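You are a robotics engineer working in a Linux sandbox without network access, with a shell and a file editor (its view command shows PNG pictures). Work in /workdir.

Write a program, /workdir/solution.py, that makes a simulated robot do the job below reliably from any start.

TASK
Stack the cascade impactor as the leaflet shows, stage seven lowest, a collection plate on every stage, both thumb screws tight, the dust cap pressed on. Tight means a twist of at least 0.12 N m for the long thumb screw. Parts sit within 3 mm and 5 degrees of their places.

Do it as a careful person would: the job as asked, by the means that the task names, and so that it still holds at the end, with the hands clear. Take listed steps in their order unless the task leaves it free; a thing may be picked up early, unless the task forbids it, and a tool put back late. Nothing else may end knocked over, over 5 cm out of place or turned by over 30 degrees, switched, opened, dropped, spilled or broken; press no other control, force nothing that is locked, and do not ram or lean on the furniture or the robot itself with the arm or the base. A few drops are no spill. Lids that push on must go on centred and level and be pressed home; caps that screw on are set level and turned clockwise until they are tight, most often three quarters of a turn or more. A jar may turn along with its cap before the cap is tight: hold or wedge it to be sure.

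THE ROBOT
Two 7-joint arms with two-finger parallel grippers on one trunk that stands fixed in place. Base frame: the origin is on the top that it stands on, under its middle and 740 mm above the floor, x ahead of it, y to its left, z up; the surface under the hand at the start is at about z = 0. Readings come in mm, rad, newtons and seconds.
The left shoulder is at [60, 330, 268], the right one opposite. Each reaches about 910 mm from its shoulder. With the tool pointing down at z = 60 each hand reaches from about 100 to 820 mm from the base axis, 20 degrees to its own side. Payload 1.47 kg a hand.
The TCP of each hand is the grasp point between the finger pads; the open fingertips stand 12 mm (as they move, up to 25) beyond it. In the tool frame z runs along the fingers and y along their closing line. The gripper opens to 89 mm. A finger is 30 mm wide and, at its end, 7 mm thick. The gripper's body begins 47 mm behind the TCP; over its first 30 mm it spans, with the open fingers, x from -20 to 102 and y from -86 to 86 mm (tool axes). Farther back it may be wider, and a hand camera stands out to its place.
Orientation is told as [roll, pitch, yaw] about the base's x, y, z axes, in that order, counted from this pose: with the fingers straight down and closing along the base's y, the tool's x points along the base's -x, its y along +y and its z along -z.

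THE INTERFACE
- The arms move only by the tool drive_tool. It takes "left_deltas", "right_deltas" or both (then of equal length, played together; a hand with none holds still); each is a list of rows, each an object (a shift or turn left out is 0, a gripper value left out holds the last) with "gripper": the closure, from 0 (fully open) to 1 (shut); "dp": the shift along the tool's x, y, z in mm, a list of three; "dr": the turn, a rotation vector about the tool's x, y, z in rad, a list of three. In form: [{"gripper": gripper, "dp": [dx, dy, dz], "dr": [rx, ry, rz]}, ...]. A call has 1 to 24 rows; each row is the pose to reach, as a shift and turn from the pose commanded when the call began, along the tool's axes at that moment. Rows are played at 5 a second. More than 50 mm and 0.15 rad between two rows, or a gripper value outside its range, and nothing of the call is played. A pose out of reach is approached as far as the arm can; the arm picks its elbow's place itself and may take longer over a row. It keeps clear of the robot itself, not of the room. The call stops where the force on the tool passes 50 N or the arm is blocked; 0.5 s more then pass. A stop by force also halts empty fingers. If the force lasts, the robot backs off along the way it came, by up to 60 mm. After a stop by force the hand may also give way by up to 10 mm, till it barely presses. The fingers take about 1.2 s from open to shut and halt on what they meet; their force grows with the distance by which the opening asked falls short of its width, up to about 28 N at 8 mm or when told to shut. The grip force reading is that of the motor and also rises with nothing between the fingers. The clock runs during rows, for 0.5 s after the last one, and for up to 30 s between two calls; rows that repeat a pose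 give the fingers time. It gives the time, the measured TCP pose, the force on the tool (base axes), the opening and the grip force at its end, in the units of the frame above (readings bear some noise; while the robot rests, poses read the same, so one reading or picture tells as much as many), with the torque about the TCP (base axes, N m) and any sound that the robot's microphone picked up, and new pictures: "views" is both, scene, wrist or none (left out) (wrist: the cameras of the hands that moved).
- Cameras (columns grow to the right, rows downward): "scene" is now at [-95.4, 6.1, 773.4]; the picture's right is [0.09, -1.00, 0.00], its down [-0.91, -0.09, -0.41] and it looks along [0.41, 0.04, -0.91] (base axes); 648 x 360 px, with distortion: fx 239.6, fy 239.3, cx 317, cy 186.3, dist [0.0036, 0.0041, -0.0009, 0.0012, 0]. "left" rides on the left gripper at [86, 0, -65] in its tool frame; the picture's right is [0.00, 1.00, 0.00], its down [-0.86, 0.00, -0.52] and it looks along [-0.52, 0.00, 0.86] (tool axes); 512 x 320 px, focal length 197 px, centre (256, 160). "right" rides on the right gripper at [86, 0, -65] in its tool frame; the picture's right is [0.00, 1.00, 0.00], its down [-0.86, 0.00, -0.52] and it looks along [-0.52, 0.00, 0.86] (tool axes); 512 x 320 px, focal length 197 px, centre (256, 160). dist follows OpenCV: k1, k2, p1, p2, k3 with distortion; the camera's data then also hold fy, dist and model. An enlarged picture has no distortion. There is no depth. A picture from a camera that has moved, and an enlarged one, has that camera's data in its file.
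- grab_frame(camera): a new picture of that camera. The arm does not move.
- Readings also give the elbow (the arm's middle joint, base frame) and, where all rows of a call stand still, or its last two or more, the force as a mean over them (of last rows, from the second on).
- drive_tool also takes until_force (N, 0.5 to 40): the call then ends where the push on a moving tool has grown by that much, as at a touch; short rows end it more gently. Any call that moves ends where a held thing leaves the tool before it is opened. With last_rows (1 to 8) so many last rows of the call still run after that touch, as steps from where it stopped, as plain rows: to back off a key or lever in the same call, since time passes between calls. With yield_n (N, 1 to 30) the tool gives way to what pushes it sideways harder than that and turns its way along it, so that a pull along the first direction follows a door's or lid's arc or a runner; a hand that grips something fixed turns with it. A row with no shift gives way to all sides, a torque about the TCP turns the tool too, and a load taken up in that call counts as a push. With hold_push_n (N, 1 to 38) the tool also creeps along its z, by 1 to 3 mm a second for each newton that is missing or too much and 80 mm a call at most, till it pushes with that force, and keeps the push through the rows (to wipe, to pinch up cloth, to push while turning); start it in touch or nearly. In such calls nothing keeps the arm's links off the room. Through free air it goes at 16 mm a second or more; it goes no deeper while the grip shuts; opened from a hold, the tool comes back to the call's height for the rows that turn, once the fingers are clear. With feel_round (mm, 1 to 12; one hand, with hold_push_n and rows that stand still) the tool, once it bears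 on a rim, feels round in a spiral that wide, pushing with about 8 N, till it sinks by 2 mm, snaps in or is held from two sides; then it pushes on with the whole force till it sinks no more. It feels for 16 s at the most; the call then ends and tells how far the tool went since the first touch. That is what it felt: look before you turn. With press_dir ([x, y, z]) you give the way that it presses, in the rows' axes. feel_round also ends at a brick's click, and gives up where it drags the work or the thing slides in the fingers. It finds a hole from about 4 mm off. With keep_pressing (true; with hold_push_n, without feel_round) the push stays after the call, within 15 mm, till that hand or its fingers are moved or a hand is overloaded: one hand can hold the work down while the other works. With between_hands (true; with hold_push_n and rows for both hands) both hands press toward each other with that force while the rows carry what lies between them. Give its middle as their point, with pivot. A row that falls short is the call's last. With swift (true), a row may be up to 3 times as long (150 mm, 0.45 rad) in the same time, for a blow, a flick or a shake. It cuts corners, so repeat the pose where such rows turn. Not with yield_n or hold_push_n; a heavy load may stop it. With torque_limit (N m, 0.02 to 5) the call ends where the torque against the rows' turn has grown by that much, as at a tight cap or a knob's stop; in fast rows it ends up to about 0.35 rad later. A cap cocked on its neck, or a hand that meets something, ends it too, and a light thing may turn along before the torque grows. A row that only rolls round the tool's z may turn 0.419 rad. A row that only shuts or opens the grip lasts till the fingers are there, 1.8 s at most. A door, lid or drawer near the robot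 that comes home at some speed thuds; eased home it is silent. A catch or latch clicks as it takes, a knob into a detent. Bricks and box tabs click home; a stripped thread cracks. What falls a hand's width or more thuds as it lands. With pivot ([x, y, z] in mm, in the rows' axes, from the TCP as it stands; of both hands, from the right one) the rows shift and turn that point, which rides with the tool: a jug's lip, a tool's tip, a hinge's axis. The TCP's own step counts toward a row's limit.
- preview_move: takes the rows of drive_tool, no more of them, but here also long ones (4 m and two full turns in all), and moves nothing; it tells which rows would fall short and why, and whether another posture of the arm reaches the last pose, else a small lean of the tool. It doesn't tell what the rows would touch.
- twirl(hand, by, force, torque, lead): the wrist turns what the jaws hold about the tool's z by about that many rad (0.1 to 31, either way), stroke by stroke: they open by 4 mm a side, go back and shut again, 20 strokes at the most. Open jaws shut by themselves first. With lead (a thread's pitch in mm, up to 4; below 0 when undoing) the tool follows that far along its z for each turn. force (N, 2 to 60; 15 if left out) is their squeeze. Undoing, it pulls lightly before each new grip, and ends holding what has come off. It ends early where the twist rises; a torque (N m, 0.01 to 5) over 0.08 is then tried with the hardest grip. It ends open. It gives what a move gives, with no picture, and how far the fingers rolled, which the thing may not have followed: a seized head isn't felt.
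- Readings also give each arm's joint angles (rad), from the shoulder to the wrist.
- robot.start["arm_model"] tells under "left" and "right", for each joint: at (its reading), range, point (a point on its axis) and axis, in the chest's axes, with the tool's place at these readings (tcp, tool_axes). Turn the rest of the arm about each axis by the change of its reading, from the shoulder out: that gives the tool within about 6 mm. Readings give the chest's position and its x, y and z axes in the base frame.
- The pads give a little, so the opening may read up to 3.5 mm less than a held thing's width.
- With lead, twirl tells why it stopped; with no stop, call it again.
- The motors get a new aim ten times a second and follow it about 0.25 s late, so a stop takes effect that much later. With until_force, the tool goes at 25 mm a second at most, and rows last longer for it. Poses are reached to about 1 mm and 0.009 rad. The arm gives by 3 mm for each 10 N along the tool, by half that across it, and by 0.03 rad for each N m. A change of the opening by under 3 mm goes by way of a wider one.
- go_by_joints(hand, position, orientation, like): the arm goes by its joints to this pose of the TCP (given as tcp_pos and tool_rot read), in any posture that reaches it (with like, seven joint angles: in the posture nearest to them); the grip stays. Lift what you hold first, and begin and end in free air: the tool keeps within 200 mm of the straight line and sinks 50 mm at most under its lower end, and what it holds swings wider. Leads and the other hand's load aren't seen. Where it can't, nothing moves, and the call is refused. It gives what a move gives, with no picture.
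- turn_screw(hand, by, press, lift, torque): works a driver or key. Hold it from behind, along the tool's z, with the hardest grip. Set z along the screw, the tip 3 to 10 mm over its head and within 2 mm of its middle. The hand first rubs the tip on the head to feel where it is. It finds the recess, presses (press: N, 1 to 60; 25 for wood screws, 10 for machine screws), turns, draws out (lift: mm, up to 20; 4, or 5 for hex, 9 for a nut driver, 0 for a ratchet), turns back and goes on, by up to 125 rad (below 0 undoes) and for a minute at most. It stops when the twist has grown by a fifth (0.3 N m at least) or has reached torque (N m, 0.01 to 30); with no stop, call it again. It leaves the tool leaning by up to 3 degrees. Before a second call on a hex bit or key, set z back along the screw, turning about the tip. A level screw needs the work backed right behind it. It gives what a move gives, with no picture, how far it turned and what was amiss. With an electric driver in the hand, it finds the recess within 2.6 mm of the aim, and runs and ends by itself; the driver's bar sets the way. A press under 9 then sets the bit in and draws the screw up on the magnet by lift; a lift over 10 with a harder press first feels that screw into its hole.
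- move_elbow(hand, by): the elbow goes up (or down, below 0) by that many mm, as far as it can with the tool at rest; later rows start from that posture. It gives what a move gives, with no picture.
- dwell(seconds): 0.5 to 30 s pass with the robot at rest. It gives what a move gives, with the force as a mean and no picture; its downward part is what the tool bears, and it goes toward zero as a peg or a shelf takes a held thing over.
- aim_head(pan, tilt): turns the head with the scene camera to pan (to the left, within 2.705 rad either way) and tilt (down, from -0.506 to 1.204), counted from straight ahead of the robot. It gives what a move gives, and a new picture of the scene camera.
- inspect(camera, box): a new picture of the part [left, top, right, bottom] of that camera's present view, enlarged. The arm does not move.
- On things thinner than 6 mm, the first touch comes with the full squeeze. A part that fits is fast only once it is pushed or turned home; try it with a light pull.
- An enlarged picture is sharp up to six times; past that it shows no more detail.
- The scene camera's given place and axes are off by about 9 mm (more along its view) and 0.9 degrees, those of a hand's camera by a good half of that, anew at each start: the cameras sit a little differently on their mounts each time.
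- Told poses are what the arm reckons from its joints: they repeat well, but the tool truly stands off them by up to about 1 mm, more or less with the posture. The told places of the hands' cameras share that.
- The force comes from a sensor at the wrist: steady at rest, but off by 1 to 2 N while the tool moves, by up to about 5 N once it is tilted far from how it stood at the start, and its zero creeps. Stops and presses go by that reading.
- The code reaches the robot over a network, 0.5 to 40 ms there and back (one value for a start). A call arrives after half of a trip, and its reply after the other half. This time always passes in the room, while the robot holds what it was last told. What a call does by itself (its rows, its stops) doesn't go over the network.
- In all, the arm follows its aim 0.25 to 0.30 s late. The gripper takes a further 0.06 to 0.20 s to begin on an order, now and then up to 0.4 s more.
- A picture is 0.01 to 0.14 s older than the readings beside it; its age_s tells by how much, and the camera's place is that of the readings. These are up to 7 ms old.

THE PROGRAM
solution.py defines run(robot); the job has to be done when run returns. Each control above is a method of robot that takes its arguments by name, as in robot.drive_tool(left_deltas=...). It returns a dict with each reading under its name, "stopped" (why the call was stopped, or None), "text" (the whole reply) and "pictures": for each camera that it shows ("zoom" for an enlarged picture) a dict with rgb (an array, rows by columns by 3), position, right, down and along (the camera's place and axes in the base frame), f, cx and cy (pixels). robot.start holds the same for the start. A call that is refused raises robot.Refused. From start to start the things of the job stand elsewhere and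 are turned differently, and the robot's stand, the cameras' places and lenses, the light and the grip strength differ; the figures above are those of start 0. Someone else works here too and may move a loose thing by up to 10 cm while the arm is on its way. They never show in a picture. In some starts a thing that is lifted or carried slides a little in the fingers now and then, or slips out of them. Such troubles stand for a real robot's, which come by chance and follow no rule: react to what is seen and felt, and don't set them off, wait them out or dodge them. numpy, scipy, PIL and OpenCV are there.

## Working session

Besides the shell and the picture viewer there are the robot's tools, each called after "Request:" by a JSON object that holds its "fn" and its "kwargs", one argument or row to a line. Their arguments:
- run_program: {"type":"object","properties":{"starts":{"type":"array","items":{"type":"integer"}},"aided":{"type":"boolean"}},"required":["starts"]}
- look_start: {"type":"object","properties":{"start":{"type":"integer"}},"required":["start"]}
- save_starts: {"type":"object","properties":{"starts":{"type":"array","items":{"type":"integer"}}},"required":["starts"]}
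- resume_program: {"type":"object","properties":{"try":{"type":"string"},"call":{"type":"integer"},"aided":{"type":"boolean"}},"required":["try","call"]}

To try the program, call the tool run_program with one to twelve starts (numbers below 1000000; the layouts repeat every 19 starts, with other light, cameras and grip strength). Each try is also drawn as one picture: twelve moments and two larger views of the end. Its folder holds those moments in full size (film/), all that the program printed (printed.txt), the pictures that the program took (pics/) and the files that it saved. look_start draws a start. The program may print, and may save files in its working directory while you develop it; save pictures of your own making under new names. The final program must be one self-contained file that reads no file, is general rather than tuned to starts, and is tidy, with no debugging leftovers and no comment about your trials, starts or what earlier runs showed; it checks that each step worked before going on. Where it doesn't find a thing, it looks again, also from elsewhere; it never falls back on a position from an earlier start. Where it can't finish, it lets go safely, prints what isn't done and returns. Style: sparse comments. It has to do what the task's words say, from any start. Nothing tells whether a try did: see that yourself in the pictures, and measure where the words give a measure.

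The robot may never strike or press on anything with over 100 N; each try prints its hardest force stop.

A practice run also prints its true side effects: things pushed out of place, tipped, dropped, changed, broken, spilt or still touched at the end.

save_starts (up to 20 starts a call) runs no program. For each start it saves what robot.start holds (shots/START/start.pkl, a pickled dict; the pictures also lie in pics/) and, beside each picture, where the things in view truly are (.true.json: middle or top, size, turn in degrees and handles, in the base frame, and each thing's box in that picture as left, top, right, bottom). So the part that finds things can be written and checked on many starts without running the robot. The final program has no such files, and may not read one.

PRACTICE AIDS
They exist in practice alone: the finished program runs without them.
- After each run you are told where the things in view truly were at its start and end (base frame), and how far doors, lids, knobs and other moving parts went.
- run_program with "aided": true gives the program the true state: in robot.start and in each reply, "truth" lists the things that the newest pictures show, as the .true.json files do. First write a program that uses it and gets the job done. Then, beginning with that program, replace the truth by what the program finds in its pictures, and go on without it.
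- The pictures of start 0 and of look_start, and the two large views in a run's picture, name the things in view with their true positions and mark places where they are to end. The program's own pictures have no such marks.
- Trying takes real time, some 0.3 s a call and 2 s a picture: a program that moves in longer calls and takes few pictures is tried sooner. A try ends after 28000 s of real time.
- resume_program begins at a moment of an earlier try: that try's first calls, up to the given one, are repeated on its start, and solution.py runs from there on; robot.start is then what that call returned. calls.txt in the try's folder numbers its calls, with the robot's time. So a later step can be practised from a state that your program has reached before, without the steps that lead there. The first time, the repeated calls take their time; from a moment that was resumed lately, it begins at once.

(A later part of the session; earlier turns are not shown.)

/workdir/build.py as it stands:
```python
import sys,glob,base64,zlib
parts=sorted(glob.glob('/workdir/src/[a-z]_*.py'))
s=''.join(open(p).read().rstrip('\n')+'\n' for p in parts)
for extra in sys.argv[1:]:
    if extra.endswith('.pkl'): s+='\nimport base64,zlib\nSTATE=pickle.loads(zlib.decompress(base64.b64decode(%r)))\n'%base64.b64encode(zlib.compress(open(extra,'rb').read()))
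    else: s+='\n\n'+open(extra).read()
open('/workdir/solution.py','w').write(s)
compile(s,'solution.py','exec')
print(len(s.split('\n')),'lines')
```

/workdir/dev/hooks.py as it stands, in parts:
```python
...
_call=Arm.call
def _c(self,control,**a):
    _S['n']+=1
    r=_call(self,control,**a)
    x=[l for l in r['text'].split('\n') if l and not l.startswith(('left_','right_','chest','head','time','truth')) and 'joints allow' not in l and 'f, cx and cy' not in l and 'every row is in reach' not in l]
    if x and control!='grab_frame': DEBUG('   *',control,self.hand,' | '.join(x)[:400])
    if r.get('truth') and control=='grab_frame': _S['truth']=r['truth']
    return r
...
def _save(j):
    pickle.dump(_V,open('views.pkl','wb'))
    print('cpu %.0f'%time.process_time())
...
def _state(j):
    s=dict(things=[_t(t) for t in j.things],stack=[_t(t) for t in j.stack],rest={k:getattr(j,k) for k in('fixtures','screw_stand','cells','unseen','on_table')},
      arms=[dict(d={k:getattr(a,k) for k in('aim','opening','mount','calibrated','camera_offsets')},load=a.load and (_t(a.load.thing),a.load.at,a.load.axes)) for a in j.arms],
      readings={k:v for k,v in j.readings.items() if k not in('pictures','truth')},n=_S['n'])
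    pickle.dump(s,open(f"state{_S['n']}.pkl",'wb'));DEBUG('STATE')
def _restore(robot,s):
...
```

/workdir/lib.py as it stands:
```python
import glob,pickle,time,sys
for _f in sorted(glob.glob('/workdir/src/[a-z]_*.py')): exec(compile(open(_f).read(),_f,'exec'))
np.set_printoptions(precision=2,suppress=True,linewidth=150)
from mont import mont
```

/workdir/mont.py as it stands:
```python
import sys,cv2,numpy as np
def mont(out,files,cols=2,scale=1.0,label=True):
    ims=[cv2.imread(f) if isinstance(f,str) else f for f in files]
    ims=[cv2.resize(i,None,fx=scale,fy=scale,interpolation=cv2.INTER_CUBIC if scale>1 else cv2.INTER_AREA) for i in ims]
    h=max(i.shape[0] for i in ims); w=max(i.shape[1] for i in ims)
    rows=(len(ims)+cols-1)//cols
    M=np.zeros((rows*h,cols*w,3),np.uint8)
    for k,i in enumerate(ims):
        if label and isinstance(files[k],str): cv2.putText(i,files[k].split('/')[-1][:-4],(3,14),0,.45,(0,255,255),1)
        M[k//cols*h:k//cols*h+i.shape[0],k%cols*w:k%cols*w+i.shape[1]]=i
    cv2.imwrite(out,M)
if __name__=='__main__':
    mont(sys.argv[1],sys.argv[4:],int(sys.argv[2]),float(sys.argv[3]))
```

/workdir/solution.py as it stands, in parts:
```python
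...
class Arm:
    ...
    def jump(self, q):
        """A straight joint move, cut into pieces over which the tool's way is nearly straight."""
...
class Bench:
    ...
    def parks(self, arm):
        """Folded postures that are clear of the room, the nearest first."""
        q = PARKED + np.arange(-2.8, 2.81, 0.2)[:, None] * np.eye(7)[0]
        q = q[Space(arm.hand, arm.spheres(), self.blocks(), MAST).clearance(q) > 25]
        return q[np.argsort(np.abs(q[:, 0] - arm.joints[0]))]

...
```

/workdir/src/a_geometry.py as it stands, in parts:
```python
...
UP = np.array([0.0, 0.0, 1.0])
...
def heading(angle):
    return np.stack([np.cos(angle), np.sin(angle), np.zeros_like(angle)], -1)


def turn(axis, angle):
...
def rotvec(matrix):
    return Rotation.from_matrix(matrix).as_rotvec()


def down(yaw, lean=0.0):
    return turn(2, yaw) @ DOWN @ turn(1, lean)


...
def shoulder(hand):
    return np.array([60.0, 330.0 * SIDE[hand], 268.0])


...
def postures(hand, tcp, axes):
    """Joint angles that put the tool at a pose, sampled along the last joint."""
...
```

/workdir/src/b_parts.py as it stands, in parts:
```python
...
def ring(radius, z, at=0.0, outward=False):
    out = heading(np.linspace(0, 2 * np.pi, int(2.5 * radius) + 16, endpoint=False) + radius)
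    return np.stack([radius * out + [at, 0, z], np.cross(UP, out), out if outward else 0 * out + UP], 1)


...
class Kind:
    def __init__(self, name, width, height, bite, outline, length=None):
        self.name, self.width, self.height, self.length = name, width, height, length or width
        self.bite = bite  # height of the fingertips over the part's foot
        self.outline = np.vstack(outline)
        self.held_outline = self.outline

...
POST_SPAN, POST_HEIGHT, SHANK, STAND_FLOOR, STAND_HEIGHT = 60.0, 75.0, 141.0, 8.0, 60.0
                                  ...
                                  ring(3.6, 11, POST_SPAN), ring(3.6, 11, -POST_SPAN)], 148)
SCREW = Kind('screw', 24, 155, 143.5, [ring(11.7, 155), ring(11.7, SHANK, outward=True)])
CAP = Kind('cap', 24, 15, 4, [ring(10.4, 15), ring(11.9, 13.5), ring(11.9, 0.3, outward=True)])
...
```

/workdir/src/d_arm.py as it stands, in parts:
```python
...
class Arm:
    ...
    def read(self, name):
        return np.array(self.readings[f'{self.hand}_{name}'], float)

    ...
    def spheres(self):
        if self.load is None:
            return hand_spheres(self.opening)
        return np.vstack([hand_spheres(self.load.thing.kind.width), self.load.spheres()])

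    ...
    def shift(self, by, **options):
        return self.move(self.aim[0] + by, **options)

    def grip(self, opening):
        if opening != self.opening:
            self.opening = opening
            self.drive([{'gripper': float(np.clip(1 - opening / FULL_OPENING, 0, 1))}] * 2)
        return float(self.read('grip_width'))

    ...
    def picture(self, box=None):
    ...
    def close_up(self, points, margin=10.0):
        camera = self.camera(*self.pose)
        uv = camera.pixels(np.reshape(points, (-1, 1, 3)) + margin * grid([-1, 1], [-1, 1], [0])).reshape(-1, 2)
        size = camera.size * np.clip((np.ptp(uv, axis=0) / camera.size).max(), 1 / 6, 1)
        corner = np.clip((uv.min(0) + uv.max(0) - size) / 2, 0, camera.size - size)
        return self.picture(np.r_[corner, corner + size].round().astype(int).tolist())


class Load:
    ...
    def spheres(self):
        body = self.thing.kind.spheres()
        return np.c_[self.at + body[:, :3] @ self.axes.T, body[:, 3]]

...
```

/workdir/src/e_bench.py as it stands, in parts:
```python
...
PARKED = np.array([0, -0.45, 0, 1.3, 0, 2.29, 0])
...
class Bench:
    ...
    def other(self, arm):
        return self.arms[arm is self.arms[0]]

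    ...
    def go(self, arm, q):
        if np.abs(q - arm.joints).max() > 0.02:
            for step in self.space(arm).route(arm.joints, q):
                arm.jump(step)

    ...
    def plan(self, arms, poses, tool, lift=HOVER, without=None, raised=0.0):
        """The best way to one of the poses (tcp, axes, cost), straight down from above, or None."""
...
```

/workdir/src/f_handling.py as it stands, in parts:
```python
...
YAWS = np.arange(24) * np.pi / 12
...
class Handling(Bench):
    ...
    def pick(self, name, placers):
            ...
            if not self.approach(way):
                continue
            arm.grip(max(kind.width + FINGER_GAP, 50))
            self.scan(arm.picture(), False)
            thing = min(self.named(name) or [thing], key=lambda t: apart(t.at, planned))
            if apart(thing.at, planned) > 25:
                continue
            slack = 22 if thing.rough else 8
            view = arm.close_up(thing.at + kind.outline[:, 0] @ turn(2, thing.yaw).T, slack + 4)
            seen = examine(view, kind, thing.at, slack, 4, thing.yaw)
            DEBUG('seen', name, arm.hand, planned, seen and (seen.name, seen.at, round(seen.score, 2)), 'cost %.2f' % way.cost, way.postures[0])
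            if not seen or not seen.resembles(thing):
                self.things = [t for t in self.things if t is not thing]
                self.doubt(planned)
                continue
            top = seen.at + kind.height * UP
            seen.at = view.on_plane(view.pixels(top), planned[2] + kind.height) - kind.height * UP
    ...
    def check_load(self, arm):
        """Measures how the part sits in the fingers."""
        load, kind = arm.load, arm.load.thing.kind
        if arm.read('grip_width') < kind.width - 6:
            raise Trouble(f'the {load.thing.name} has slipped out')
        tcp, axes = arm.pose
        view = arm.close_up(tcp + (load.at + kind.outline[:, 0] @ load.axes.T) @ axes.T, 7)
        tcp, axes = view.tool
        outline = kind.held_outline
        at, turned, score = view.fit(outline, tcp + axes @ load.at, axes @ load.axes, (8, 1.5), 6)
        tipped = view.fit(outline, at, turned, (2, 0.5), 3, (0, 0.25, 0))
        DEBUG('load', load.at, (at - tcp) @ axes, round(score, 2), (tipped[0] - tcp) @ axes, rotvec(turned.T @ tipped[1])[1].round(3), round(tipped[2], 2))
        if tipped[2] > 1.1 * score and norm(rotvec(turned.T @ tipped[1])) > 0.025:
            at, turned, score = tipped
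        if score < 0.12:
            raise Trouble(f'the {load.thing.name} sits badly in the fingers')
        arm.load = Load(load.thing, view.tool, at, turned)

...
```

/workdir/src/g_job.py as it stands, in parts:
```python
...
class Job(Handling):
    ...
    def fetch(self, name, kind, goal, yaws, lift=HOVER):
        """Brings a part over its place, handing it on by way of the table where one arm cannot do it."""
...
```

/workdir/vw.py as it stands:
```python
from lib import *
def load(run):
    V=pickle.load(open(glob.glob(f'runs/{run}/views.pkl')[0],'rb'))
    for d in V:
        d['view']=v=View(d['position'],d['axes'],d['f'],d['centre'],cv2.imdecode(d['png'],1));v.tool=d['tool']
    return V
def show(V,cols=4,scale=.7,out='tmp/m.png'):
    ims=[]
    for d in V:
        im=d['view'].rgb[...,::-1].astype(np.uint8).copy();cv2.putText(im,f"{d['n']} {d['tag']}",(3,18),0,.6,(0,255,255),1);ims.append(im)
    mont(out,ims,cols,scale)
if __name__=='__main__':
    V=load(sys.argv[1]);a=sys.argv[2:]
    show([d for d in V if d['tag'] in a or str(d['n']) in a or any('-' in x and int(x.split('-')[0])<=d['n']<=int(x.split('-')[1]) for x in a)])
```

View /workdir/tmp/m.png

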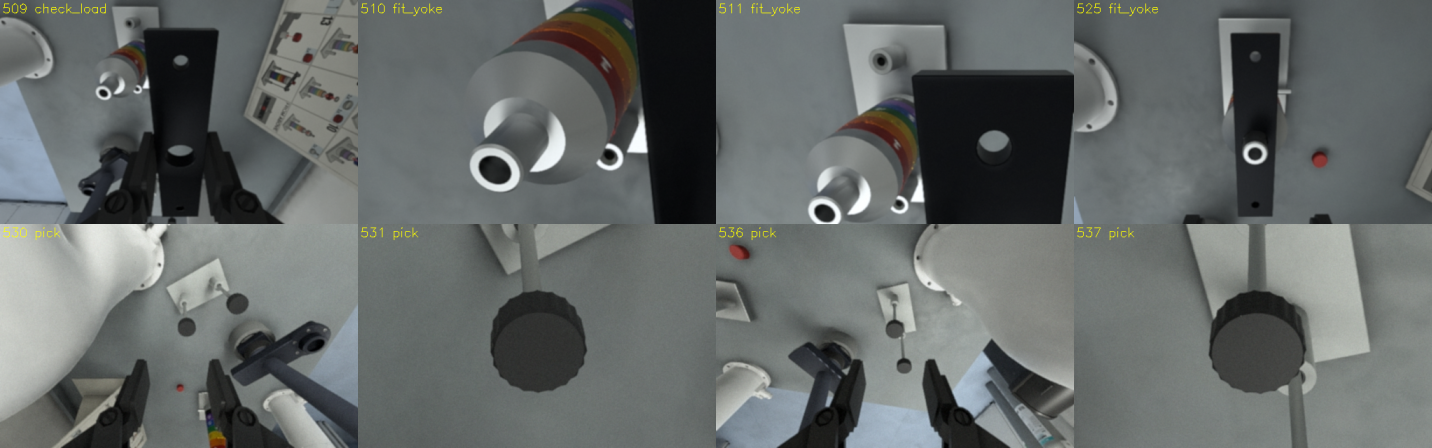

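```bash
cd /workdir && cat runs/014_start80/printed.txt | tail -20 && cat chk.py t13.py && ls runs | head -30
```

```text
Traceback (most recent call last):
  File "solution.py", line 1474, in run
    arm,yaw=j.fetch('screw',SCREW,lambda:goal,lambda:YAWS,160);_state(j)
            ~~~~~~~^^^^^^^^^^^^^^^^^^^^^^^^^^^^^^^^^^^^^^^^^^^
  File "solution.py", line 1370, in fetch
    arm = self.pick(name, placers)
  File "solution.py", line 1226, in pick
    raise Trouble(f'the {name} could not be taken up')
<run_path>.Trouble: the screw could not be taken up

cpu 123
from lib import *
NAMES={'impactor base':'base','backup filter':'filter','collection plate':'plate','inlet cone':'cone','dust cap':'cap','long thumb screw':'screw'}
def short(n):
    for k in ('base','filter','plate','cone','yoke','cap'):
        if k in n.split(): return k
    if 'stage' in n: return n.split()[0]+' stage'
    if 'thumb screw' in n: return 'screw'
    return n
def uniq(T):
    out=[]
    for t in T:
        if not any(o['name']==t['name'] and apart(o['centre'],t['centre'])<10 for o in out): out.append(t)
    return out
def compare(things,T):
    T=uniq(T);used=set();msg=[];errs=[]
    for kind,at,yaw,colour,score in things:
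        name=f'{colour} {kind}' if colour else kind
        d=[(apart(t['centre'][:2],at[:2]),i) for i,t in enumerate(T) if short(t['name'])==name]
        if d and min(d)[0]<30: used.add(min(d)[1]);errs.append(min(d)[0])
        else: msg.append(f'EXTRA {name} {at[:2].round()} {score:.2f}')
    msg+=[f"MISS {t['name']} {t['centre'][:2]}" for i,t in enumerate(T) if i not in used and short(t['name']) in PARTS]
    return len(things),round(max(errs),1),msg
if __name__=='__main__':
    for f in sorted(glob.glob(f'runs/{sys.argv[1]}*/log.pkl')):
        L=pickle.load(open(f,'rb'));print(f,compare(L['things'],L['T']))
from chk import *
from multiprocessing import Pool
import json
M=pickle.load(open('tmp/maps.pkl','rb'))
KINDS={k.name:k for k in (BASE,STAGE,PLATE,FILTER,CONE,YOKE,SCREW,CAP)}
class R0: pass
def job(lay):
    r=R0();r.start=pickle.load(open(f'shots/{lay}/start.pkl','rb'));j=Job(r)
    things,j.fixtures,_=M[lay]
    L=pickle.load(open(glob.glob(f'runs/01[012]_start{57+lay}/log.pkl')[0],'rb'));T=uniq(L['T'])
    for k,at,yaw,c,s in things:
        if k not in('plate','filter'): j.note(Thing(KINDS[k],at,yaw,c,s))
    for t in T:
        n=short(t['name']);k=KINDS.get(n.split()[-1])
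        if k: j.note(Thing(k,[*t['centre'][:2],8*(k is SCREW)],np.radians(t['yaw']),n.split()[0] if k is STAGE else None,1))
    j.on_table+=[t.at for t in j.things]
    for a in j.arms:
        def jump(q,a=a):
            j.readings[a.hand+'_joint angles']=q;p,ax=tool_pose(a.hand,q);j.readings[a.hand+'_tcp_pos']=p
            j.readings[a.hand+'_tool_rot']=Rotation.from_matrix(ax@DOWN).as_euler('xyz');j.jumps+=1
        j.jumps=0;a.jump=jump;jump(j.parks(a)[0])
    return j
def one(lay):
    j=job(lay);out=[];t0=time.time();b=j.base;post=0
    for name in STEPS:
        kind=KINDS[name.split()[-1]];h=j.seat_height();yaws=YAWS;lift=HOVER;goal=b.at+h*UP
        if kind is YOKE: goal=goal+32*UP;yaws=b.yaw+np.array([0,np.pi])
        if kind is CAP: goal=goal+52*UP
        if kind is SCREW: goal=b.at+(1,-1)[post]*60*heading(b.yaw)+64*UP;post+=1;lift=150
        tag=name[:3]
        try:
            ways={a:j.plan_release([a],ideal_load(kind),goal,yaws,lift) for a in j.arms}
            costs={a:w.cost for a,w in ways.items() if w}
            if not costs: raise Trouble('noplace')
            pl={a:costs[a]-min(costs.values()) for a in sorted(costs,key=costs.get)}
            for _ in range(2):
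                thing,way=j.choose(sorted(j.named(name),key=lambda t:(not t.relayed,apart(t.at,b.at))),pl);a=way.arm
                tag+=':'+a.hand[0]+('%.1f'%way.cost if way.cost>1.2 else '')
                j.approach(way);j.things.remove(thing);a.load=Load(thing,(way.tcp,way.axes),thing.at,turn(2,yaw_of(way.axes)))
                up=abs(a.load.axes[0,2])<.1
                if not up: tag+='(lean%.1f)'%a.load.axes[0,2]
                w=(up or kind is SCREW) and j.plan_release([a],a.load,goal,yaws,lift)
                if w:
                    if w.cost>1.2: tag+='>%.1f'%w.cost
                    j.approach(w);a.load=None;break
                for spot in j.free_spots(thing,[a,list(pl)[0]]):
                    w=j.plan_release([a],a.load,spot,YAWS)
                    if w and j.plan_grasp(Thing(kind,spot,yaw_of(w.axes)),list(pl),[0]): break
                else: raise Trouble('nospot')
                j.approach(w);a.load=None;thing.at,thing.yaw,thing.relayed=spot,yaw_of(w.axes),True;j.things.append(thing)
        except Trouble as e:
            tag+=' !!'+str(e)[:14]
            for a in j.arms: a.load=None
            if len(j.named(name))>=j.lacking(name)>0: j.things.remove(j.named(name)[0])
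        j.stack.append(Thing(kind,goal,b.yaw,name.split()[0] if kind is STAGE else None))
        if len(tag)>7 or '.' in tag: out.append(tag)
    print(lay,'%.0fs'%(time.time()-t0),j.jumps,' '.join(out),flush=True)
if __name__=='__main__':
    with Pool(2) as p: p.map(one,[int(x) for x in sys.argv[1:]] or sorted(M),1)
002_start8
003_start15
005_start15
006_start15
007_start15
008_start15
009_start38
009_start39
009_start40
009_start41
010_start57
011_start58
011_start59
011_start60
011_start61
011_start62
011_start63
011_start64
011_start65
011_start66
012_start67
012_start68
012_start69
012_start70
012_start71
012_start72
012_start73
012_start74
012_start75
013_start80
```

```bash
cd /workdir && grep -n "left the tool\|seen\|placed" runs/014_start82/debug.txt | cut -c1-150 | head -20; python3 - <<'E'
import re
p='/workdir/src/f_handling.py';s=open(p).read()
s=s.replace("@ turn(2, thing.yaw).T, slack + 4)","@ turn(2, thing.yaw).T, slack + kind.border)")
s=s.replace("@ load.axes.T) @ axes.T, 7)","@ load.axes.T) @ axes.T, kind.border + 3)")
open(p,'w').write(s)
p='/workdir/src/b_parts.py';s=open(p).read()
s=s.replace("outline, length=None):","outline, length=None, border=4):")
s=s.replace("        self.outline = np.vstack(outline)\n","        self.border = border  # round the part in a close-up; a fluted knob looks round only from afar\n        self.outline = np.vstack(outline)\n")
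s=s.replace("ring(11.7, SHANK, outward=True)])","ring(11.7, SHANK, outward=True)], border=55)")
open(p,'w').write(s)
E
cat > dev/screw1.py <<'E'
def run(robot):
    j=_restore(robot,STATE)
    try:
        b=j.base;goal=b.at+60*heading(b.yaw)+64*UP
        arm,yaw=j.fetch('screw',SCREW,lambda:goal,lambda:YAWS,175);_state(j)
        for k in range(2):
            tcp,axes=arm.pose
            arm.picture();arm.close_up(tcp+axes@arm.load.at,10);arm.close_up(tcp+axes@[0,0,15],15)
            if k==0: arm.shift(-30*UP)
        print(_S['truth'])
    except Exception: print(traceback.format_exc()[-700:])
    _save(j)
E
python3 build.py dev/hooks.py runs/014_start80/state525.pkl dev/screw1.py
```

```text
2:47 seen filter right [ 677.24 -371.57    0.  ] ('filter', array([ 677.61, -371.46,    1.38]), 0.75) cost 0.31 [-0.1   0.75  0.04  1.56 -0.04  0.83 -
7:61 placed filter gap 0.25 [-0.1  0.   0.5] [-0.02 -0.15  0.25]
9:69 seen black stage right [203.05 -79.64   0.  ] ('black stage', array([198.82, -87.38,   0.58]), 0.6) cost 0.31 [ 1.04 -0.11  0.01  2.89  0.    0.3
14:84 placed black stage gap 0.89 [-0.3  0.2  0.7] [ 0.37 -0.19  0.89]
16:92 seen plate right [ 481.16 -389.69    0.  ] ('plate', array([ 478.95, -383.82,    0.  ]), 0.38) cost 0.42 [-0.5   0.25  0.34  2.41 -0.18  0.5  -1
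21:108 placed plate gap 1.19 [-0.1  0.1  0.3] [0.63 0.34 1.19]
24:135 seen purple stage left [ 199.25 -187.72    0.  ] ('purple stage', array([ 199.67, -186.98,    0.17]), 0.63) cost 0.31 [ 1.31  0.52  0.    1.97 
29:152 placed purple stage gap 0.31 [-0.3  0.3  0.7] [-0.29  0.01  0.31]
31:160 seen plate right [ 250.85 -469.83    0.  ] ('plate', array([ 250.23, -472.46,    2.15]), 0.61) cost 0.75 [-0.62 -0.31 -0.02  3.07 -0.01  0.38 -
36:174 placed plate gap 1.03 [-0.4  0.1  0.4] [0.32 0.09 1.03]
38:182 seen blue stage right [186.93  76.66   0.  ] ('blue stage', array([185.27,  73.06,   0.31]), 0.73) cost 0.34 [ 1.37  0.25 -0.1   2.41  0.05  0.
43:196 placed blue stage gap 0.81 [-0.6  0.2  0.8] [ 0.18 -0.33  0.81]
45:204 seen plate right [ 336.73 -504.6     0.  ] ('plate', array([ 340.11, -514.38,    1.94]), 0.6) cost 0.31 [-0.6  -0.01  0.03  2.76  0.    0.39 -0
50:222 placed plate gap 1.42 [-0.3  0.3  0.5] [0.48 0.22 1.42]
52:230 seen green stage right [ 371.14 -125.58    0.  ] ('green stage', array([ 371.14, -125.15,    0.39]), 0.67) cost 0.31 [ 0.54  0.12  0.04  2.61 -
57:244 placed green stage gap 0.48 [-0.7  0.1  0.6] [0.44 0.09 0.48]
59:252 seen plate right [ 463.47 -471.11    0.  ] ('plate', array([ 463.07, -471.2 ,    1.77]), 0.62) cost 0.32 [-0.29  0.24 -0.04  2.41  0.02  0.49  
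64:269 placed plate gap 0.87 [-0.4  0.   0.9] [0.08 0.35 0.87]
68:282 seen yellow stage left [  -1.27 -142.4     0.  ] ('yellow stage', array([  -0.21, -143.95,    0.09]), 0.71) cost 0.83 [ 1.29  0.4   0.4   2.21 
70:288    * drive_tool left stopped in row 9 (left hand): the held thing left the tool; the commanded pose is now the measured one
1483 lines
```

Request:
{"fn": "resume_program", "kwargs": {
  "try": "014_start80",
  "call": 525,
  "aided": true
}}

```text
start 80: the program ran to its end; ended at 772 s after 43 calls; force stops 0; side effects: ci screw0 is still touched; picture: runs/015_start80/film.png
truly, at the start (base frame, mm): impactor base middle [260.0, 164.0, 38.0], turned -130.0 degrees; backup filter middle [124.0, -14.0, 5.0], turned -28.0 degrees; black jet stage middle [401.0, 248.0, 11.0], turned 133.0 degrees; collection plate middle [195.0, -81.0, 5.0], turned 147.0 degrees; purple jet stage middle [349.0, 413.0, 11.0], turned -138.0 degrees; collection plate middle [233.0, -156.0, 5.0], turned 33.0 degrees; blue jet stage middle [267.0, 349.0, 11.0], turned -28.0 degrees; collection plate middle [285.0, -95.0, 5.0], turned -43.0 degrees; green jet stage middle [204.0, 285.0, 11.0], turned -132.0 degrees; collection plate middle [441.0, 190.0, 5.0], turned 157.0 degrees; yellow jet stage middle [567.0, 165.0, 11.0], turned -66.0 degrees; collection plate middle [114.0, 237.0, 5.0], turned -11.0 degrees; orange jet stage middle [443.0, 347.0, 11.0], turned 134.0 degrees; collection plate middle [121.0, -121.0, 5.0], turned -43.0 degrees; red jet stage middle [621.0, 386.0, 11.0], turned -5.0 degrees; collection plate middle [35.0, 177.0, 5.0], turned -84.0 degrees
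truly, at the end (base frame, mm): impactor base middle [260.0, 164.0, 38.0], turned -130.0 degrees; black jet stage middle [258.0, 165.0, 45.0], turned 88.0 degrees; purple jet stage middle [258.0, 166.0, 63.0], turned 132.0 degrees; blue jet stage middle [259.0, 166.0, 81.0], turned -133.0 degrees; green jet stage middle [259.0, 167.0, 99.0], turned -177.0 degrees; yellow jet stage middle [259.0, 167.0, 117.0], turned -126.0 degrees; orange jet stage middle [259.0, 167.0, 135.0], turned 89.0 degrees; red jet stage middle [259.0, 166.0, 153.0], turned -50.0 degrees; inlet cone middle [260.0, 167.0, 191.0], turned -142.0 degrees; clamp yoke middle [260.0, 168.0, 197.0], turned -130.0 degrees; long thumb screw middle [297.0, 212.0, 286.0], turned -32.0 degrees; long thumb screw middle [42.0, -203.0, 86.0], turned -107.0 degrees; dust cap middle [268.0, 11.0, 8.0], turned -11.0 degrees
[{'name': 'impactor base', 'centre': [260.0, 164.0, 38.0], 'size': [170.0, 95.0, 75.0], 'yaw': -130.0, 'tilt': 0, 'foot_top_z': [0.0, 75.0]}, {'name': 'backup filter', 'centre': [258.0, 165.0, 41.0], 'size': [39.0, 39.0, 10.0], 'yaw': 32.0, 'tilt': 0, 'foot_top_z': [36.0, 46.0]}, {'name': 'black jet stage', 'centre': [258.0, 165.0, 45.0], 'size': [56.0, 56.0, 22.0], 'yaw': 88.0, 'tilt': 0, 'foot_top_z': [34.0, 56.0]}, {'name': 'collection plate', 'centre': [258.0, 166.0, 95.0], 'size': [39.0, 39.0, 10.0], 'yaw': 132.0, 'tilt': 0, 'foot_top_z': [90.0, 100.0]}, {'name': 'purple jet stage', 'centre': [258.0, 166.0, 63.0], 'size': [56.0, 56.0, 22.0], 'yaw': 132.0, 'tilt': 0, 'foot_top_z': [52.0, 74.0]}, {'name': 'collection plate', 'centre': [259.0, 167.0, 149.0], 'size': [39.0, 39.0, 10.0], 'yaw': 62.0, 'tilt': 0, 'foot_top_z': [144.0, 154.0]}, {'name': 'blue jet stage', 'centre': [259.0, 166.0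, 81.0], 'size': [56.0, 56.0, 22.0], 'yaw': -133.0, 'tilt': 0, 'foot_top_z': [70.0, 92.0]}, {'name': 'collection plate', 'centre': [259.0, 166.0, 113.0], 'size': [39.0, 39.0, 10.0], 'yaw': -43.0, 'tilt': 0, 'foot_top_z': [108.0, 118.0]}, {'name': 'green jet stage', 'centre': [259.0, 167.0, 99.0], 'size': [56.0, 56.0, 22.0], 'yaw': -177.0, 'tilt': 0, 'foot_top_z': [88.0, 110.0]}, {'name': 'collection plate', 'centre': [258.0, 169.0, 61.0], 'size': [39.0, 39.0, 10.0], 'yaw': 172.0, 'tilt': 0, 'foot_top_z': [56.0, 66.0]}, {'name': 'yellow jet stage', 'centre': [259.0, 167.0, 117.0], 'size': [56.0, 56.0, 22.0], 'yaw': -126.0, 'tilt': 0, 'foot_top_z': [106.0, 128.0]}, {'name': 'collection plate', 'centre': [259.0, 166.0, 167.0], 'size': [39.0, 39.0, 10.0], 'yaw': -11.0, 'tilt': 0, 'foot_top_z': [162.0, 172.0]}, {'name': 'orange jet stage', 'centre': [259.0, 167.0, 135.0], 'size': [56.0, 56.0, 22.0], 'yaw': 89.0, 'tilt': 0, 'foot_top_z': [124.0, 146.0]}, {'name': 'collection plate', 'centre': [259.0, 167.0, 131.0], 'size': [39.0, 39.0, 10.0], 'yaw': 2.0, 'tilt': 0, 'foot_top_z': [126.0, 136.0]}, {'name': 'red jet stage', 'centre': [259.0, 166.0, 153.0], 'size': [56.0, 56.0, 22.0], 'yaw': -50.0, 'tilt': 0, 'foot_top_z': [142.0, 164.0]}, {'name': 'collection plate', 'centre': [258.0, 166.0, 77.0], 'size': [39.0, 39.0, 10.0], 'yaw': -159.0, 'tilt': 0, 'foot_top_z': [72.0, 82.0]}]
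cpu 19
```

```bash
cd /workdir; cat runs/015_start80/debug.txt | cut -c1-220; sed -n 14,34p runs/014_start80/debug.txt | cut -c1-170; OMP_NUM_THREADS=1 python3 vw.py '015_start80' run pick
```

```text
528 seen screw left [  52.84 -209.03    8.  ] ('screw', array([  44.19, -200.86,    4.  ]), 0.62) cost 0.74 [ 1.46  0.28  0.14  1.84 -0.04  1.02 -0.74]
530    * preview_move left left hand would fall short: row 1, 2 (row 1: the arm would meet the other arm; short by 5.0 mm and 0.0 rad; no clear posture reaches the last pose from here; it does with the tool turned by [-0
534 seen screw left [  42.84 -202.58    8.  ] ('screw', array([  40.52, -201.7 ,    4.  ]), 0.52) cost 0.86 [ 1.78  0.26 -0.2   1.87  0.06  1.02  1.04]
536    * preview_move left left hand would fall short: row 2 (row 2: the arm would meet the other arm; short by 41.0 mm and 0.0 rad; another posture of the arm reaches the last pose)
540 seen screw left [  42.45 -202.85    8.  ] ('screw', array([  43.96, -205.23,    4.  ]), 0.53) cost 1.19 [ 1.39  0.26  0.23  1.87 -0.07  1.02 -2.54]
542    * preview_move left left hand would fall short: row 2, 3 (row 2: the arm would meet the other arm; short by 12.0 mm and 0.0 rad; no clear posture reaches the last pose from here; it does with the tool turned by [-
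546 seen screw left [  42.86 -203.26    8.  ] None cost 1.53 [ 1.31  0.27  0.32  1.87 -0.1   1.02  2.72]
551 seen screw left [ -22.14 -183.03    8.  ] ('screw', array([ -21.18, -180.23,    4.  ]), 0.59) cost 0.35 [ 1.33  0.23  0.43  1.93 -0.11  1.   -0.02]
557 grip True 24.0 28.1 [-0.2  0.5  0.3] [ 0.11 -0.59 -0.22]
561 STATE
82 placed black stage gap 0.18 [0.2 0.3 0.8] [-0.16  0.44  0.18]
85 STATE
87 BLOCKED go_by_joints refused: it found no way there; nothing moved right [120.   230.44  27.49] [ 1.57  0.4  -0.12  1.77  0.06  0.97  1.95] 0.67 from [ 1.11  0.26  0.0
92 BLOCKED go_by_joints refused: it found no way there; nothing moved right [120.   230.44  27.49] [ 1.57  0.4  -0.12  1.77  0.06  0.97  1.95] 0.67 from [ 1.29 -0.14 -0.1
94 BLOCKED go_by_joints refused: it found no way there; nothing moved right [120.   230.44  27.49] [ 1.62  0.4  -0.18  1.77  0.08  0.97  0.1 ] 1.41 from [ 1.29 -0.14 -0.1
97 BLOCKED go_by_joints refused: it found no way there; nothing moved right [120.   230.44  27.49] [ 1.62  0.4  -0.18  1.77  0.08  0.97  0.1 ] 1.41 from [ 1.15 -0.45  0.0
100 BLOCKED go_by_joints refused: it found no way there; nothing moved right [120.   230.44  27.49] [ 1.1   0.43  0.42  1.77 -0.21  0.99 -2.85] 1.87 from [ 1.25  0.23  0.
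104 BLOCKED go_by_joints refused: it found no way there; nothing moved right [120.   230.44  27.49] [ 1.1   0.43  0.42  1.77 -0.21  0.99 -2.85] 1.87 from [ 1.25  0.23  0.
109 seen plate right [441.25 190.71   0.  ] ('plate', array([447.84, 193.28,  -5.05]), 0.36) cost 0.39 [ 0.94  0.84 -0.01  1.4   0.01  0.9   0.15]
114 grip True 39.2 27.6 [-0.1 -0.1  0.1] [ 0.38  0.01 -0.09]
118 load [ 0.    0.   27.49] [-12.9    0.9   32.08] 0.25 [-10.72   0.48  29.08] -0.02 0.4
119 seat [257.86 164.97  50.84] 0.66
128 placed plate gap -2.13 [-0.7 -1.   3.4] [-0.11 -0.31 -2.13]
131 STATE
147 calib left orange stage 6 [ 1.2  -2.11  0.69] [-0.13  0.42  0.24] [443.77 347.48  22.02] [ 0.15  0.03  0.14 -0.08  0.16  0.19 -0.48  0.65 -0.05  0.68 -1.39 -0.56  0.3
151 seen purple stage left [352.62 408.97   0.  ] ('purple stage', array([349.64, 412.69,   0.  ]), 0.68) cost 0.31 [-0.26 -0.07 -0.    2.84 -0.    0.37 -0.  ]
156 grip True 55.6 27.6 [0.2 0.2 0.3] [-0.04 -0.29  0.09]
159 load [ 0.    0.   25.11] [ 0.15  0.29 24.57] 0.53 [-0.2   0.31 24.79] -0.01 0.57
160 seat [258.01 165.3   52.  ] 0.33
164    * drive_tool left stopped in row 15 (left hand): the force on the tool changed by as much as was asked; the commanded pose now lies on the row's line, as far along
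164 placed purple stage gap 0.53 [-0.3  0.4  0.4] [-0.1  -0.13  0.53]
```

View /workdir/tmp/m.png

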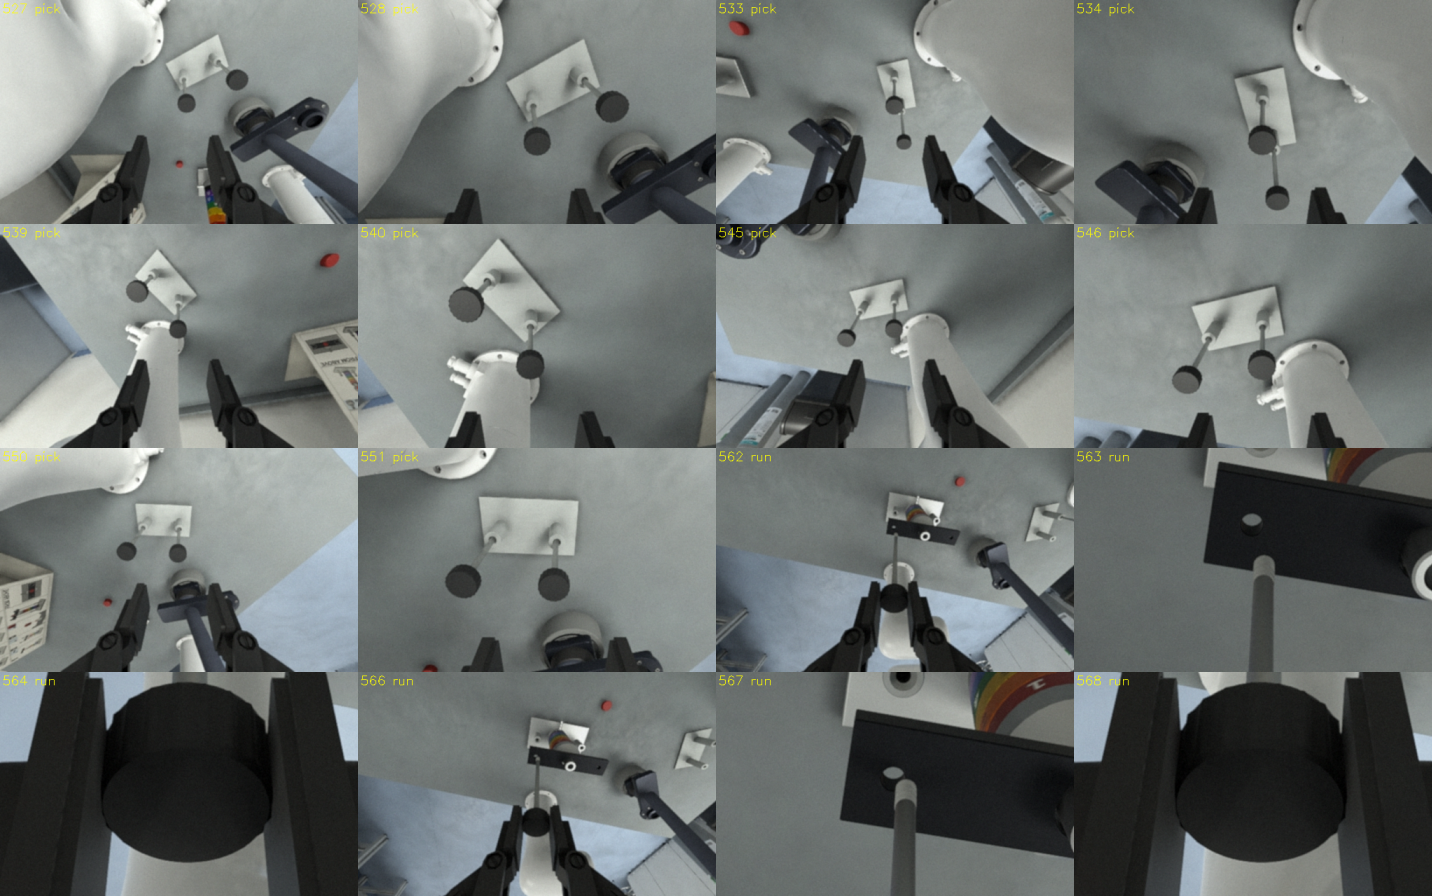

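```bash
cd /workdir && cat > dev/probe.py <<'E'
import re
def run(robot):
    j=_restore(robot,STATE);L,R=j.arms;out=[]
    def probe(arm,target,r0,dirn,z,tw,tag):
        u=heading(dirn);origin,frame=arm.aim
        axes=down(dirn+tw)
        pts=[np.r_[target[:2],z]+(r0-6*k)*u for k in range(24)]
        rows=[{'dp':((p-origin)@frame).tolist(),'dr':rotvec(frame.T@axes).tolist()} for p in pts]
        t=robot.preview_move(**{arm.hand+'_deltas':rows})['text']
        out.append(dict(tag=tag,hand=arm.hand,q=arm.joints,other=j.other(arm).joints,pts=pts,axes=axes,text=t,z=z,tw=tw,dirn=dirn,opening=arm.opening))
    try:
        L.grip(50)
        for park in (-1.4,0.0):
            j.go(R,PARKED+park*np.eye(7)[0])
            w=j.plan([L],[(np.array([200,-130,300.]),down(1.2),0)],L.spheres(),0);j.go(L,w.postures[-1])
            for z in (30,180,260,340):
                for tw in (0,-0.8,0.8,1.57,2.3,3.1):
                    probe(L,shoulder('right'),230,1.2,z,tw,'other')
        for z in (30,110,200):
            for tw in (0,1.57,3.1):
                probe(L,np.zeros(3),190,0,z,tw,'mast')
                probe(L,np.zeros(3),210,-1.3,z,tw,'mast')
    except Exception: print(traceback.format_exc()[-700:])
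    pickle.dump(out,open('probe.pkl','wb'))
E
python3 build.py dev/hooks.py runs/014_start80/state525.pkl dev/probe.py
```

```text
1495 lines
```

Request:
{"fn": "resume_program", "kwargs": {
  "try": "014_start80",
  "call": 525
}}

```text
start 80: the program ran to its end; ended at 713 s after 0 calls; force stops 0; side effects: none; picture: runs/016_start80/film.png
truly, at the start (base frame, mm): impactor base middle [260.0, 164.0, 38.0], turned -130.0 degrees; backup filter middle [124.0, -14.0, 5.0], turned -28.0 degrees; black jet stage middle [401.0, 248.0, 11.0], turned 133.0 degrees; collection plate middle [195.0, -81.0, 5.0], turned 147.0 degrees; purple jet stage middle [349.0, 413.0, 11.0], turned -138.0 degrees; collection plate middle [233.0, -156.0, 5.0], turned 33.0 degrees; blue jet stage middle [267.0, 349.0, 11.0], turned -28.0 degrees; collection plate middle [285.0, -95.0, 5.0], turned -43.0 degrees; green jet stage middle [204.0, 285.0, 11.0], turned -132.0 degrees; collection plate middle [441.0, 190.0, 5.0], turned 157.0 degrees; yellow jet stage middle [567.0, 165.0, 11.0], turned -66.0 degrees; collection plate middle [114.0, 237.0, 5.0], turned -11.0 degrees; orange jet stage middle [443.0, 347.0, 11.0], turned 134.0 degrees; collection plate middle [121.0, -121.0, 5.0], turned -43.0 degrees; red jet stage middle [621.0, 386.0, 11.0], turned -5.0 degrees; collection plate middle [35.0, 177.0, 5.0], turned -84.0 degrees
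truly, at the end (base frame, mm): impactor base middle [260.0, 164.0, 38.0], turned -130.0 degrees; black jet stage middle [258.0, 165.0, 45.0], turned 88.0 degrees; purple jet stage middle [258.0, 166.0, 63.0], turned 132.0 degrees; blue jet stage middle [259.0, 166.0, 81.0], turned -133.0 degrees; green jet stage middle [259.0, 167.0, 99.0], turned -177.0 degrees; yellow jet stage middle [259.0, 167.0, 117.0], turned -126.0 degrees; orange jet stage middle [259.0, 167.0, 135.0], turned 89.0 degrees; red jet stage middle [259.0, 166.0, 153.0], turned -50.0 degrees; inlet cone middle [260.0, 167.0, 191.0], turned -142.0 degrees; clamp yoke middle [260.0, 168.0, 197.0], turned -130.0 degrees; long thumb screw middle [-23.0, -182.0, 86.0], turned -107.0 degrees; long thumb screw middle [42.0, -203.0, 86.0], turned -107.0 degrees; dust cap middle [268.0, 11.0, 8.0], turned -11.0 degrees; screw stand middle [9.0, -192.0, 30.0], turned -17.0 degrees
Traceback (most recent call last):
  File "solution.py", line 1484, in run
    j.go(R,PARKED+park*np.eye(7)[0])
    ~~~~^^^^^^^^^^^^^^^^^^^^^^^^^^^^
  File "solution.py", line 909, in go
    for step in self.space(arm).route(arm.joints, q):
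                ~~~~~~~~~~~~~~~~~~~~~^^^^^^^^^^^^^^^
  File "solution.py", line 307, in route
    raise Blocked(f'no clear way for the {self.hand} arm')
<run_path>.Blocked: no clear way for the right arm
```

```bash
cd /workdir && sed -i 's/for park in (-1.4,0.0):/P=j.parks(R);print(P[:,0],R.joints)\n        for park in (-0.4,0.4):/; s/j.go(R,PARKED+park\*np.eye(7)\[0\])/j.go(R,P[np.argmin(abs(P[:,0]-park))])/' dev/probe.py && python3 build.py dev/hooks.py runs/014_start80/state525.pkl dev/probe.py
```

```text
1496 lines
```

Request:
{"fn": "resume_program", "kwargs": {
  "try": "014_start80",
  "call": 525
}}

```text
start 80: the program ran to its end; ended at 713 s after 0 calls; force stops 0; side effects: none; picture: runs/017_start80/film.png
truly, at the start (base frame, mm): impactor base middle [260.0, 164.0, 38.0], turned -130.0 degrees; backup filter middle [124.0, -14.0, 5.0], turned -28.0 degrees; black jet stage middle [401.0, 248.0, 11.0], turned 133.0 degrees; collection plate middle [195.0, -81.0, 5.0], turned 147.0 degrees; purple jet stage middle [349.0, 413.0, 11.0], turned -138.0 degrees; collection plate middle [233.0, -156.0, 5.0], turned 33.0 degrees; blue jet stage middle [267.0, 349.0, 11.0], turned -28.0 degrees; collection plate middle [285.0, -95.0, 5.0], turned -43.0 degrees; green jet stage middle [204.0, 285.0, 11.0], turned -132.0 degrees; collection plate middle [441.0, 190.0, 5.0], turned 157.0 degrees; yellow jet stage middle [567.0, 165.0, 11.0], turned -66.0 degrees; collection plate middle [114.0, 237.0, 5.0], turned -11.0 degrees; orange jet stage middle [443.0, 347.0, 11.0], turned 134.0 degrees; collection plate middle [121.0, -121.0, 5.0], turned -43.0 degrees; red jet stage middle [621.0, 386.0, 11.0], turned -5.0 degrees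; collection plate middle [35.0, 177.0, 5.0], turned -84.0 degrees
truly, at the end (base frame, mm): impactor base middle [260.0, 164.0, 38.0], turned -130.0 degrees; black jet stage middle [258.0, 165.0, 45.0], turned 88.0 degrees; purple jet stage middle [258.0, 166.0, 63.0], turned 132.0 degrees; blue jet stage middle [259.0, 166.0, 81.0], turned -133.0 degrees; green jet stage middle [259.0, 167.0, 99.0], turned -177.0 degrees; yellow jet stage middle [259.0, 167.0, 117.0], turned -126.0 degrees; orange jet stage middle [259.0, 167.0, 135.0], turned 89.0 degrees; red jet stage middle [259.0, 166.0, 153.0], turned -50.0 degrees; inlet cone middle [260.0, 167.0, 191.0], turned -142.0 degrees; clamp yoke middle [260.0, 168.0, 197.0], turned -130.0 degrees; long thumb screw middle [-23.0, -182.0, 86.0], turned -107.0 degrees; long thumb screw middle [42.0, -203.0, 86.0], turned -107.0 degrees; dust cap middle [268.0, 11.0, 8.0], turned -11.0 degrees; screw stand middle [9.0, -192.0, 30.0], turned -17.0 degrees
[ 2.4  2.6  2.2  2.8  2.   1.8  1.6  1.4  1.2  1.   0.8  0.6  0.4  0.2  0.  -0.2 -0.4 -0.6 -0.8 -1.  -1.2 -1.4 -1.6 -1.8 -2.  -2.2 -2.4 -2.6 -2.8] [ 2.4  -0.45  0.    1.29 -0.    2.29  0.  ]
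Traceback (most recent call last):
  File "solution.py", line 1485, in run
    j.go(R,P[np.argmin(abs(P[:,0]-park))])
    ~~~~^^^^^^^^^^^^^^^^^^^^^^^^^^^^^^^^^^
  File "solution.py", line 909, in go
    for step in self.space(arm).route(arm.joints, q):
                ~~~~~~~~~~~~~~~~~~~~~^^^^^^^^^^^^^^^
  File "solution.py", line 307, in route
    raise Blocked(f'no clear way for the {self.hand} arm')
<run_path>.Blocked: no clear way for the right arm
```

```bash
cd /workdir && cat > t15.py <<'E'
from lib import *
s=pickle.load(open('runs/014_start80/state525.pkl','rb'))
print({k:v for k,v in s['readings'].items() if 'joint' in k or 'tcp' in k})
E
OMP_NUM_THREADS=1 python3 t15.py; tail -5 runs/017_start80/calls.txt; tail -3 runs/015_start80/calls.txt; sed -n 522,528p runs/015_start80/calls.txt; cat runs/017_start80/debug.txt
```

```text
{'left_tcp_pos': [13.8, 132.8, 592.3], 'left_joint angles': [1.726, -0.452, 0.031, 1.3, 0.021, 2.29, -0.035], 'right_tcp_pos': [259.6, 166.8, 331.2], 'right_joint angles': [1.131, 0.202, 0.066, 1.494, -0.014, 1.447, 0.321], "right joints allow a turn about the tool's z of": [2.793, -3.316], "left joints allow a turn about the tool's z of": [3.491, -2.793]}
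521 705.0 s go_by_joints
522 705.0 s grab_frame
523 707.2 s inspect
524 708.0 s drive_tool
525 713.1 s preview_move
566 771.8 s grab_frame
567 771.8 s inspect
568 771.8 s inspect
522 710.1 s grab_frame
523 712.3 s inspect
524 713.0 s drive_tool
525 713.1 s preview_move
526 715.5 s go_by_joints
527 715.5 s grab_frame
528 717.9 s inspect
```

```bash
cd /workdir && python3 - <<'E'
p='dev/hooks.py';s=open(p).read()
s=s.replace("""    _S['n']+=1
    r=_call(self,control,**a)
""","""    r=_call(self,control,**a)
    _S['n']+=1
""")
open(p,'w').write(s)
p='dev/probe.py';s=open(p).read()
s=s.replace("        P=j.parks(R);print(P[:,0],R.joints)\n","        P=j.parks(R);w=j.plan([L],[(np.array([300,-60,300.]),down(1.2),0)],L.spheres(),0);j.go(L,w.postures[-1])\n")
s=s.replace("            j.go(R,P[","            R.jump(P[")
open(p,'w').write(s)
E
python3 build.py dev/hooks.py runs/014_start80/state525.pkl dev/probe.py; sed -i 's/^        P=j.parks(R);w=.*/        P=j.parks(R);L.shift(120*UP);j.go(L,np.r_[0.3,PARKED[1:]])/' solution.py; tail -22 solution.py | head -12
```

```text
1496 lines
    def probe(arm,target,r0,dirn,z,tw,tag):
        u=heading(dirn);origin,frame=arm.aim
        axes=down(dirn+tw)
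        pts=[np.r_[target[:2],z]+(r0-6*k)*u for k in range(24)]
        rows=[{'dp':((p-origin)@frame).tolist(),'dr':rotvec(frame.T@axes).tolist()} for p in pts]
        t=robot.preview_move(**{arm.hand+'_deltas':rows})['text']
        out.append(dict(tag=tag,hand=arm.hand,q=arm.joints,other=j.other(arm).joints,pts=pts,axes=axes,text=t,z=z,tw=tw,dirn=dirn,opening=arm.opening))
    try:
        L.grip(50)
        P=j.parks(R);L.shift(120*UP);j.go(L,np.r_[0.3,PARKED[1:]])
        for park in (-0.4,0.4):
            R.jump(P[np.argmin(abs(P[:,0]-park))])
```

Request:
{"fn": "resume_program", "kwargs": {
  "try": "014_start80",
  "call": 525
}}

```text
start 80: the program ran to its end; ended at 728 s after 74 calls; force stops 0; side effects: none; picture: runs/018_start80/film.png
truly, at the start (base frame, mm): impactor base middle [260.0, 164.0, 38.0], turned -130.0 degrees; backup filter middle [124.0, -14.0, 5.0], turned -28.0 degrees; black jet stage middle [401.0, 248.0, 11.0], turned 133.0 degrees; collection plate middle [195.0, -81.0, 5.0], turned 147.0 degrees; purple jet stage middle [349.0, 413.0, 11.0], turned -138.0 degrees; collection plate middle [233.0, -156.0, 5.0], turned 33.0 degrees; blue jet stage middle [267.0, 349.0, 11.0], turned -28.0 degrees; collection plate middle [285.0, -95.0, 5.0], turned -43.0 degrees; green jet stage middle [204.0, 285.0, 11.0], turned -132.0 degrees; collection plate middle [441.0, 190.0, 5.0], turned 157.0 degrees; yellow jet stage middle [567.0, 165.0, 11.0], turned -66.0 degrees; collection plate middle [114.0, 237.0, 5.0], turned -11.0 degrees; orange jet stage middle [443.0, 347.0, 11.0], turned 134.0 degrees; collection plate middle [121.0, -121.0, 5.0], turned -43.0 degrees; red jet stage middle [621.0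, 386.0, 11.0], turned -5.0 degrees; collection plate middle [35.0, 177.0, 5.0], turned -84.0 degrees
truly, at the end (base frame, mm): impactor base middle [260.0, 164.0, 38.0], turned -130.0 degrees; black jet stage middle [258.0, 165.0, 45.0], turned 88.0 degrees; purple jet stage middle [258.0, 166.0, 63.0], turned 132.0 degrees; blue jet stage middle [259.0, 166.0, 81.0], turned -133.0 degrees; green jet stage middle [259.0, 167.0, 99.0], turned -177.0 degrees; yellow jet stage middle [259.0, 167.0, 117.0], turned -126.0 degrees; orange jet stage middle [259.0, 167.0, 135.0], turned 89.0 degrees; red jet stage middle [259.0, 166.0, 153.0], turned -50.0 degrees; inlet cone middle [260.0, 167.0, 191.0], turned -142.0 degrees; clamp yoke middle [260.0, 168.0, 197.0], turned -130.0 degrees; long thumb screw middle [-23.0, -182.0, 86.0], turned -107.0 degrees; long thumb screw middle [42.0, -203.0, 86.0], turned -107.0 degrees; dust cap middle [268.0, 11.0, 8.0], turned -11.0 degrees; screw stand middle [9.0, -192.0, 30.0], turned -17.0 degrees; leaflet middle [570.0, -53.0, 133.0], turned -135.0 degrees
```

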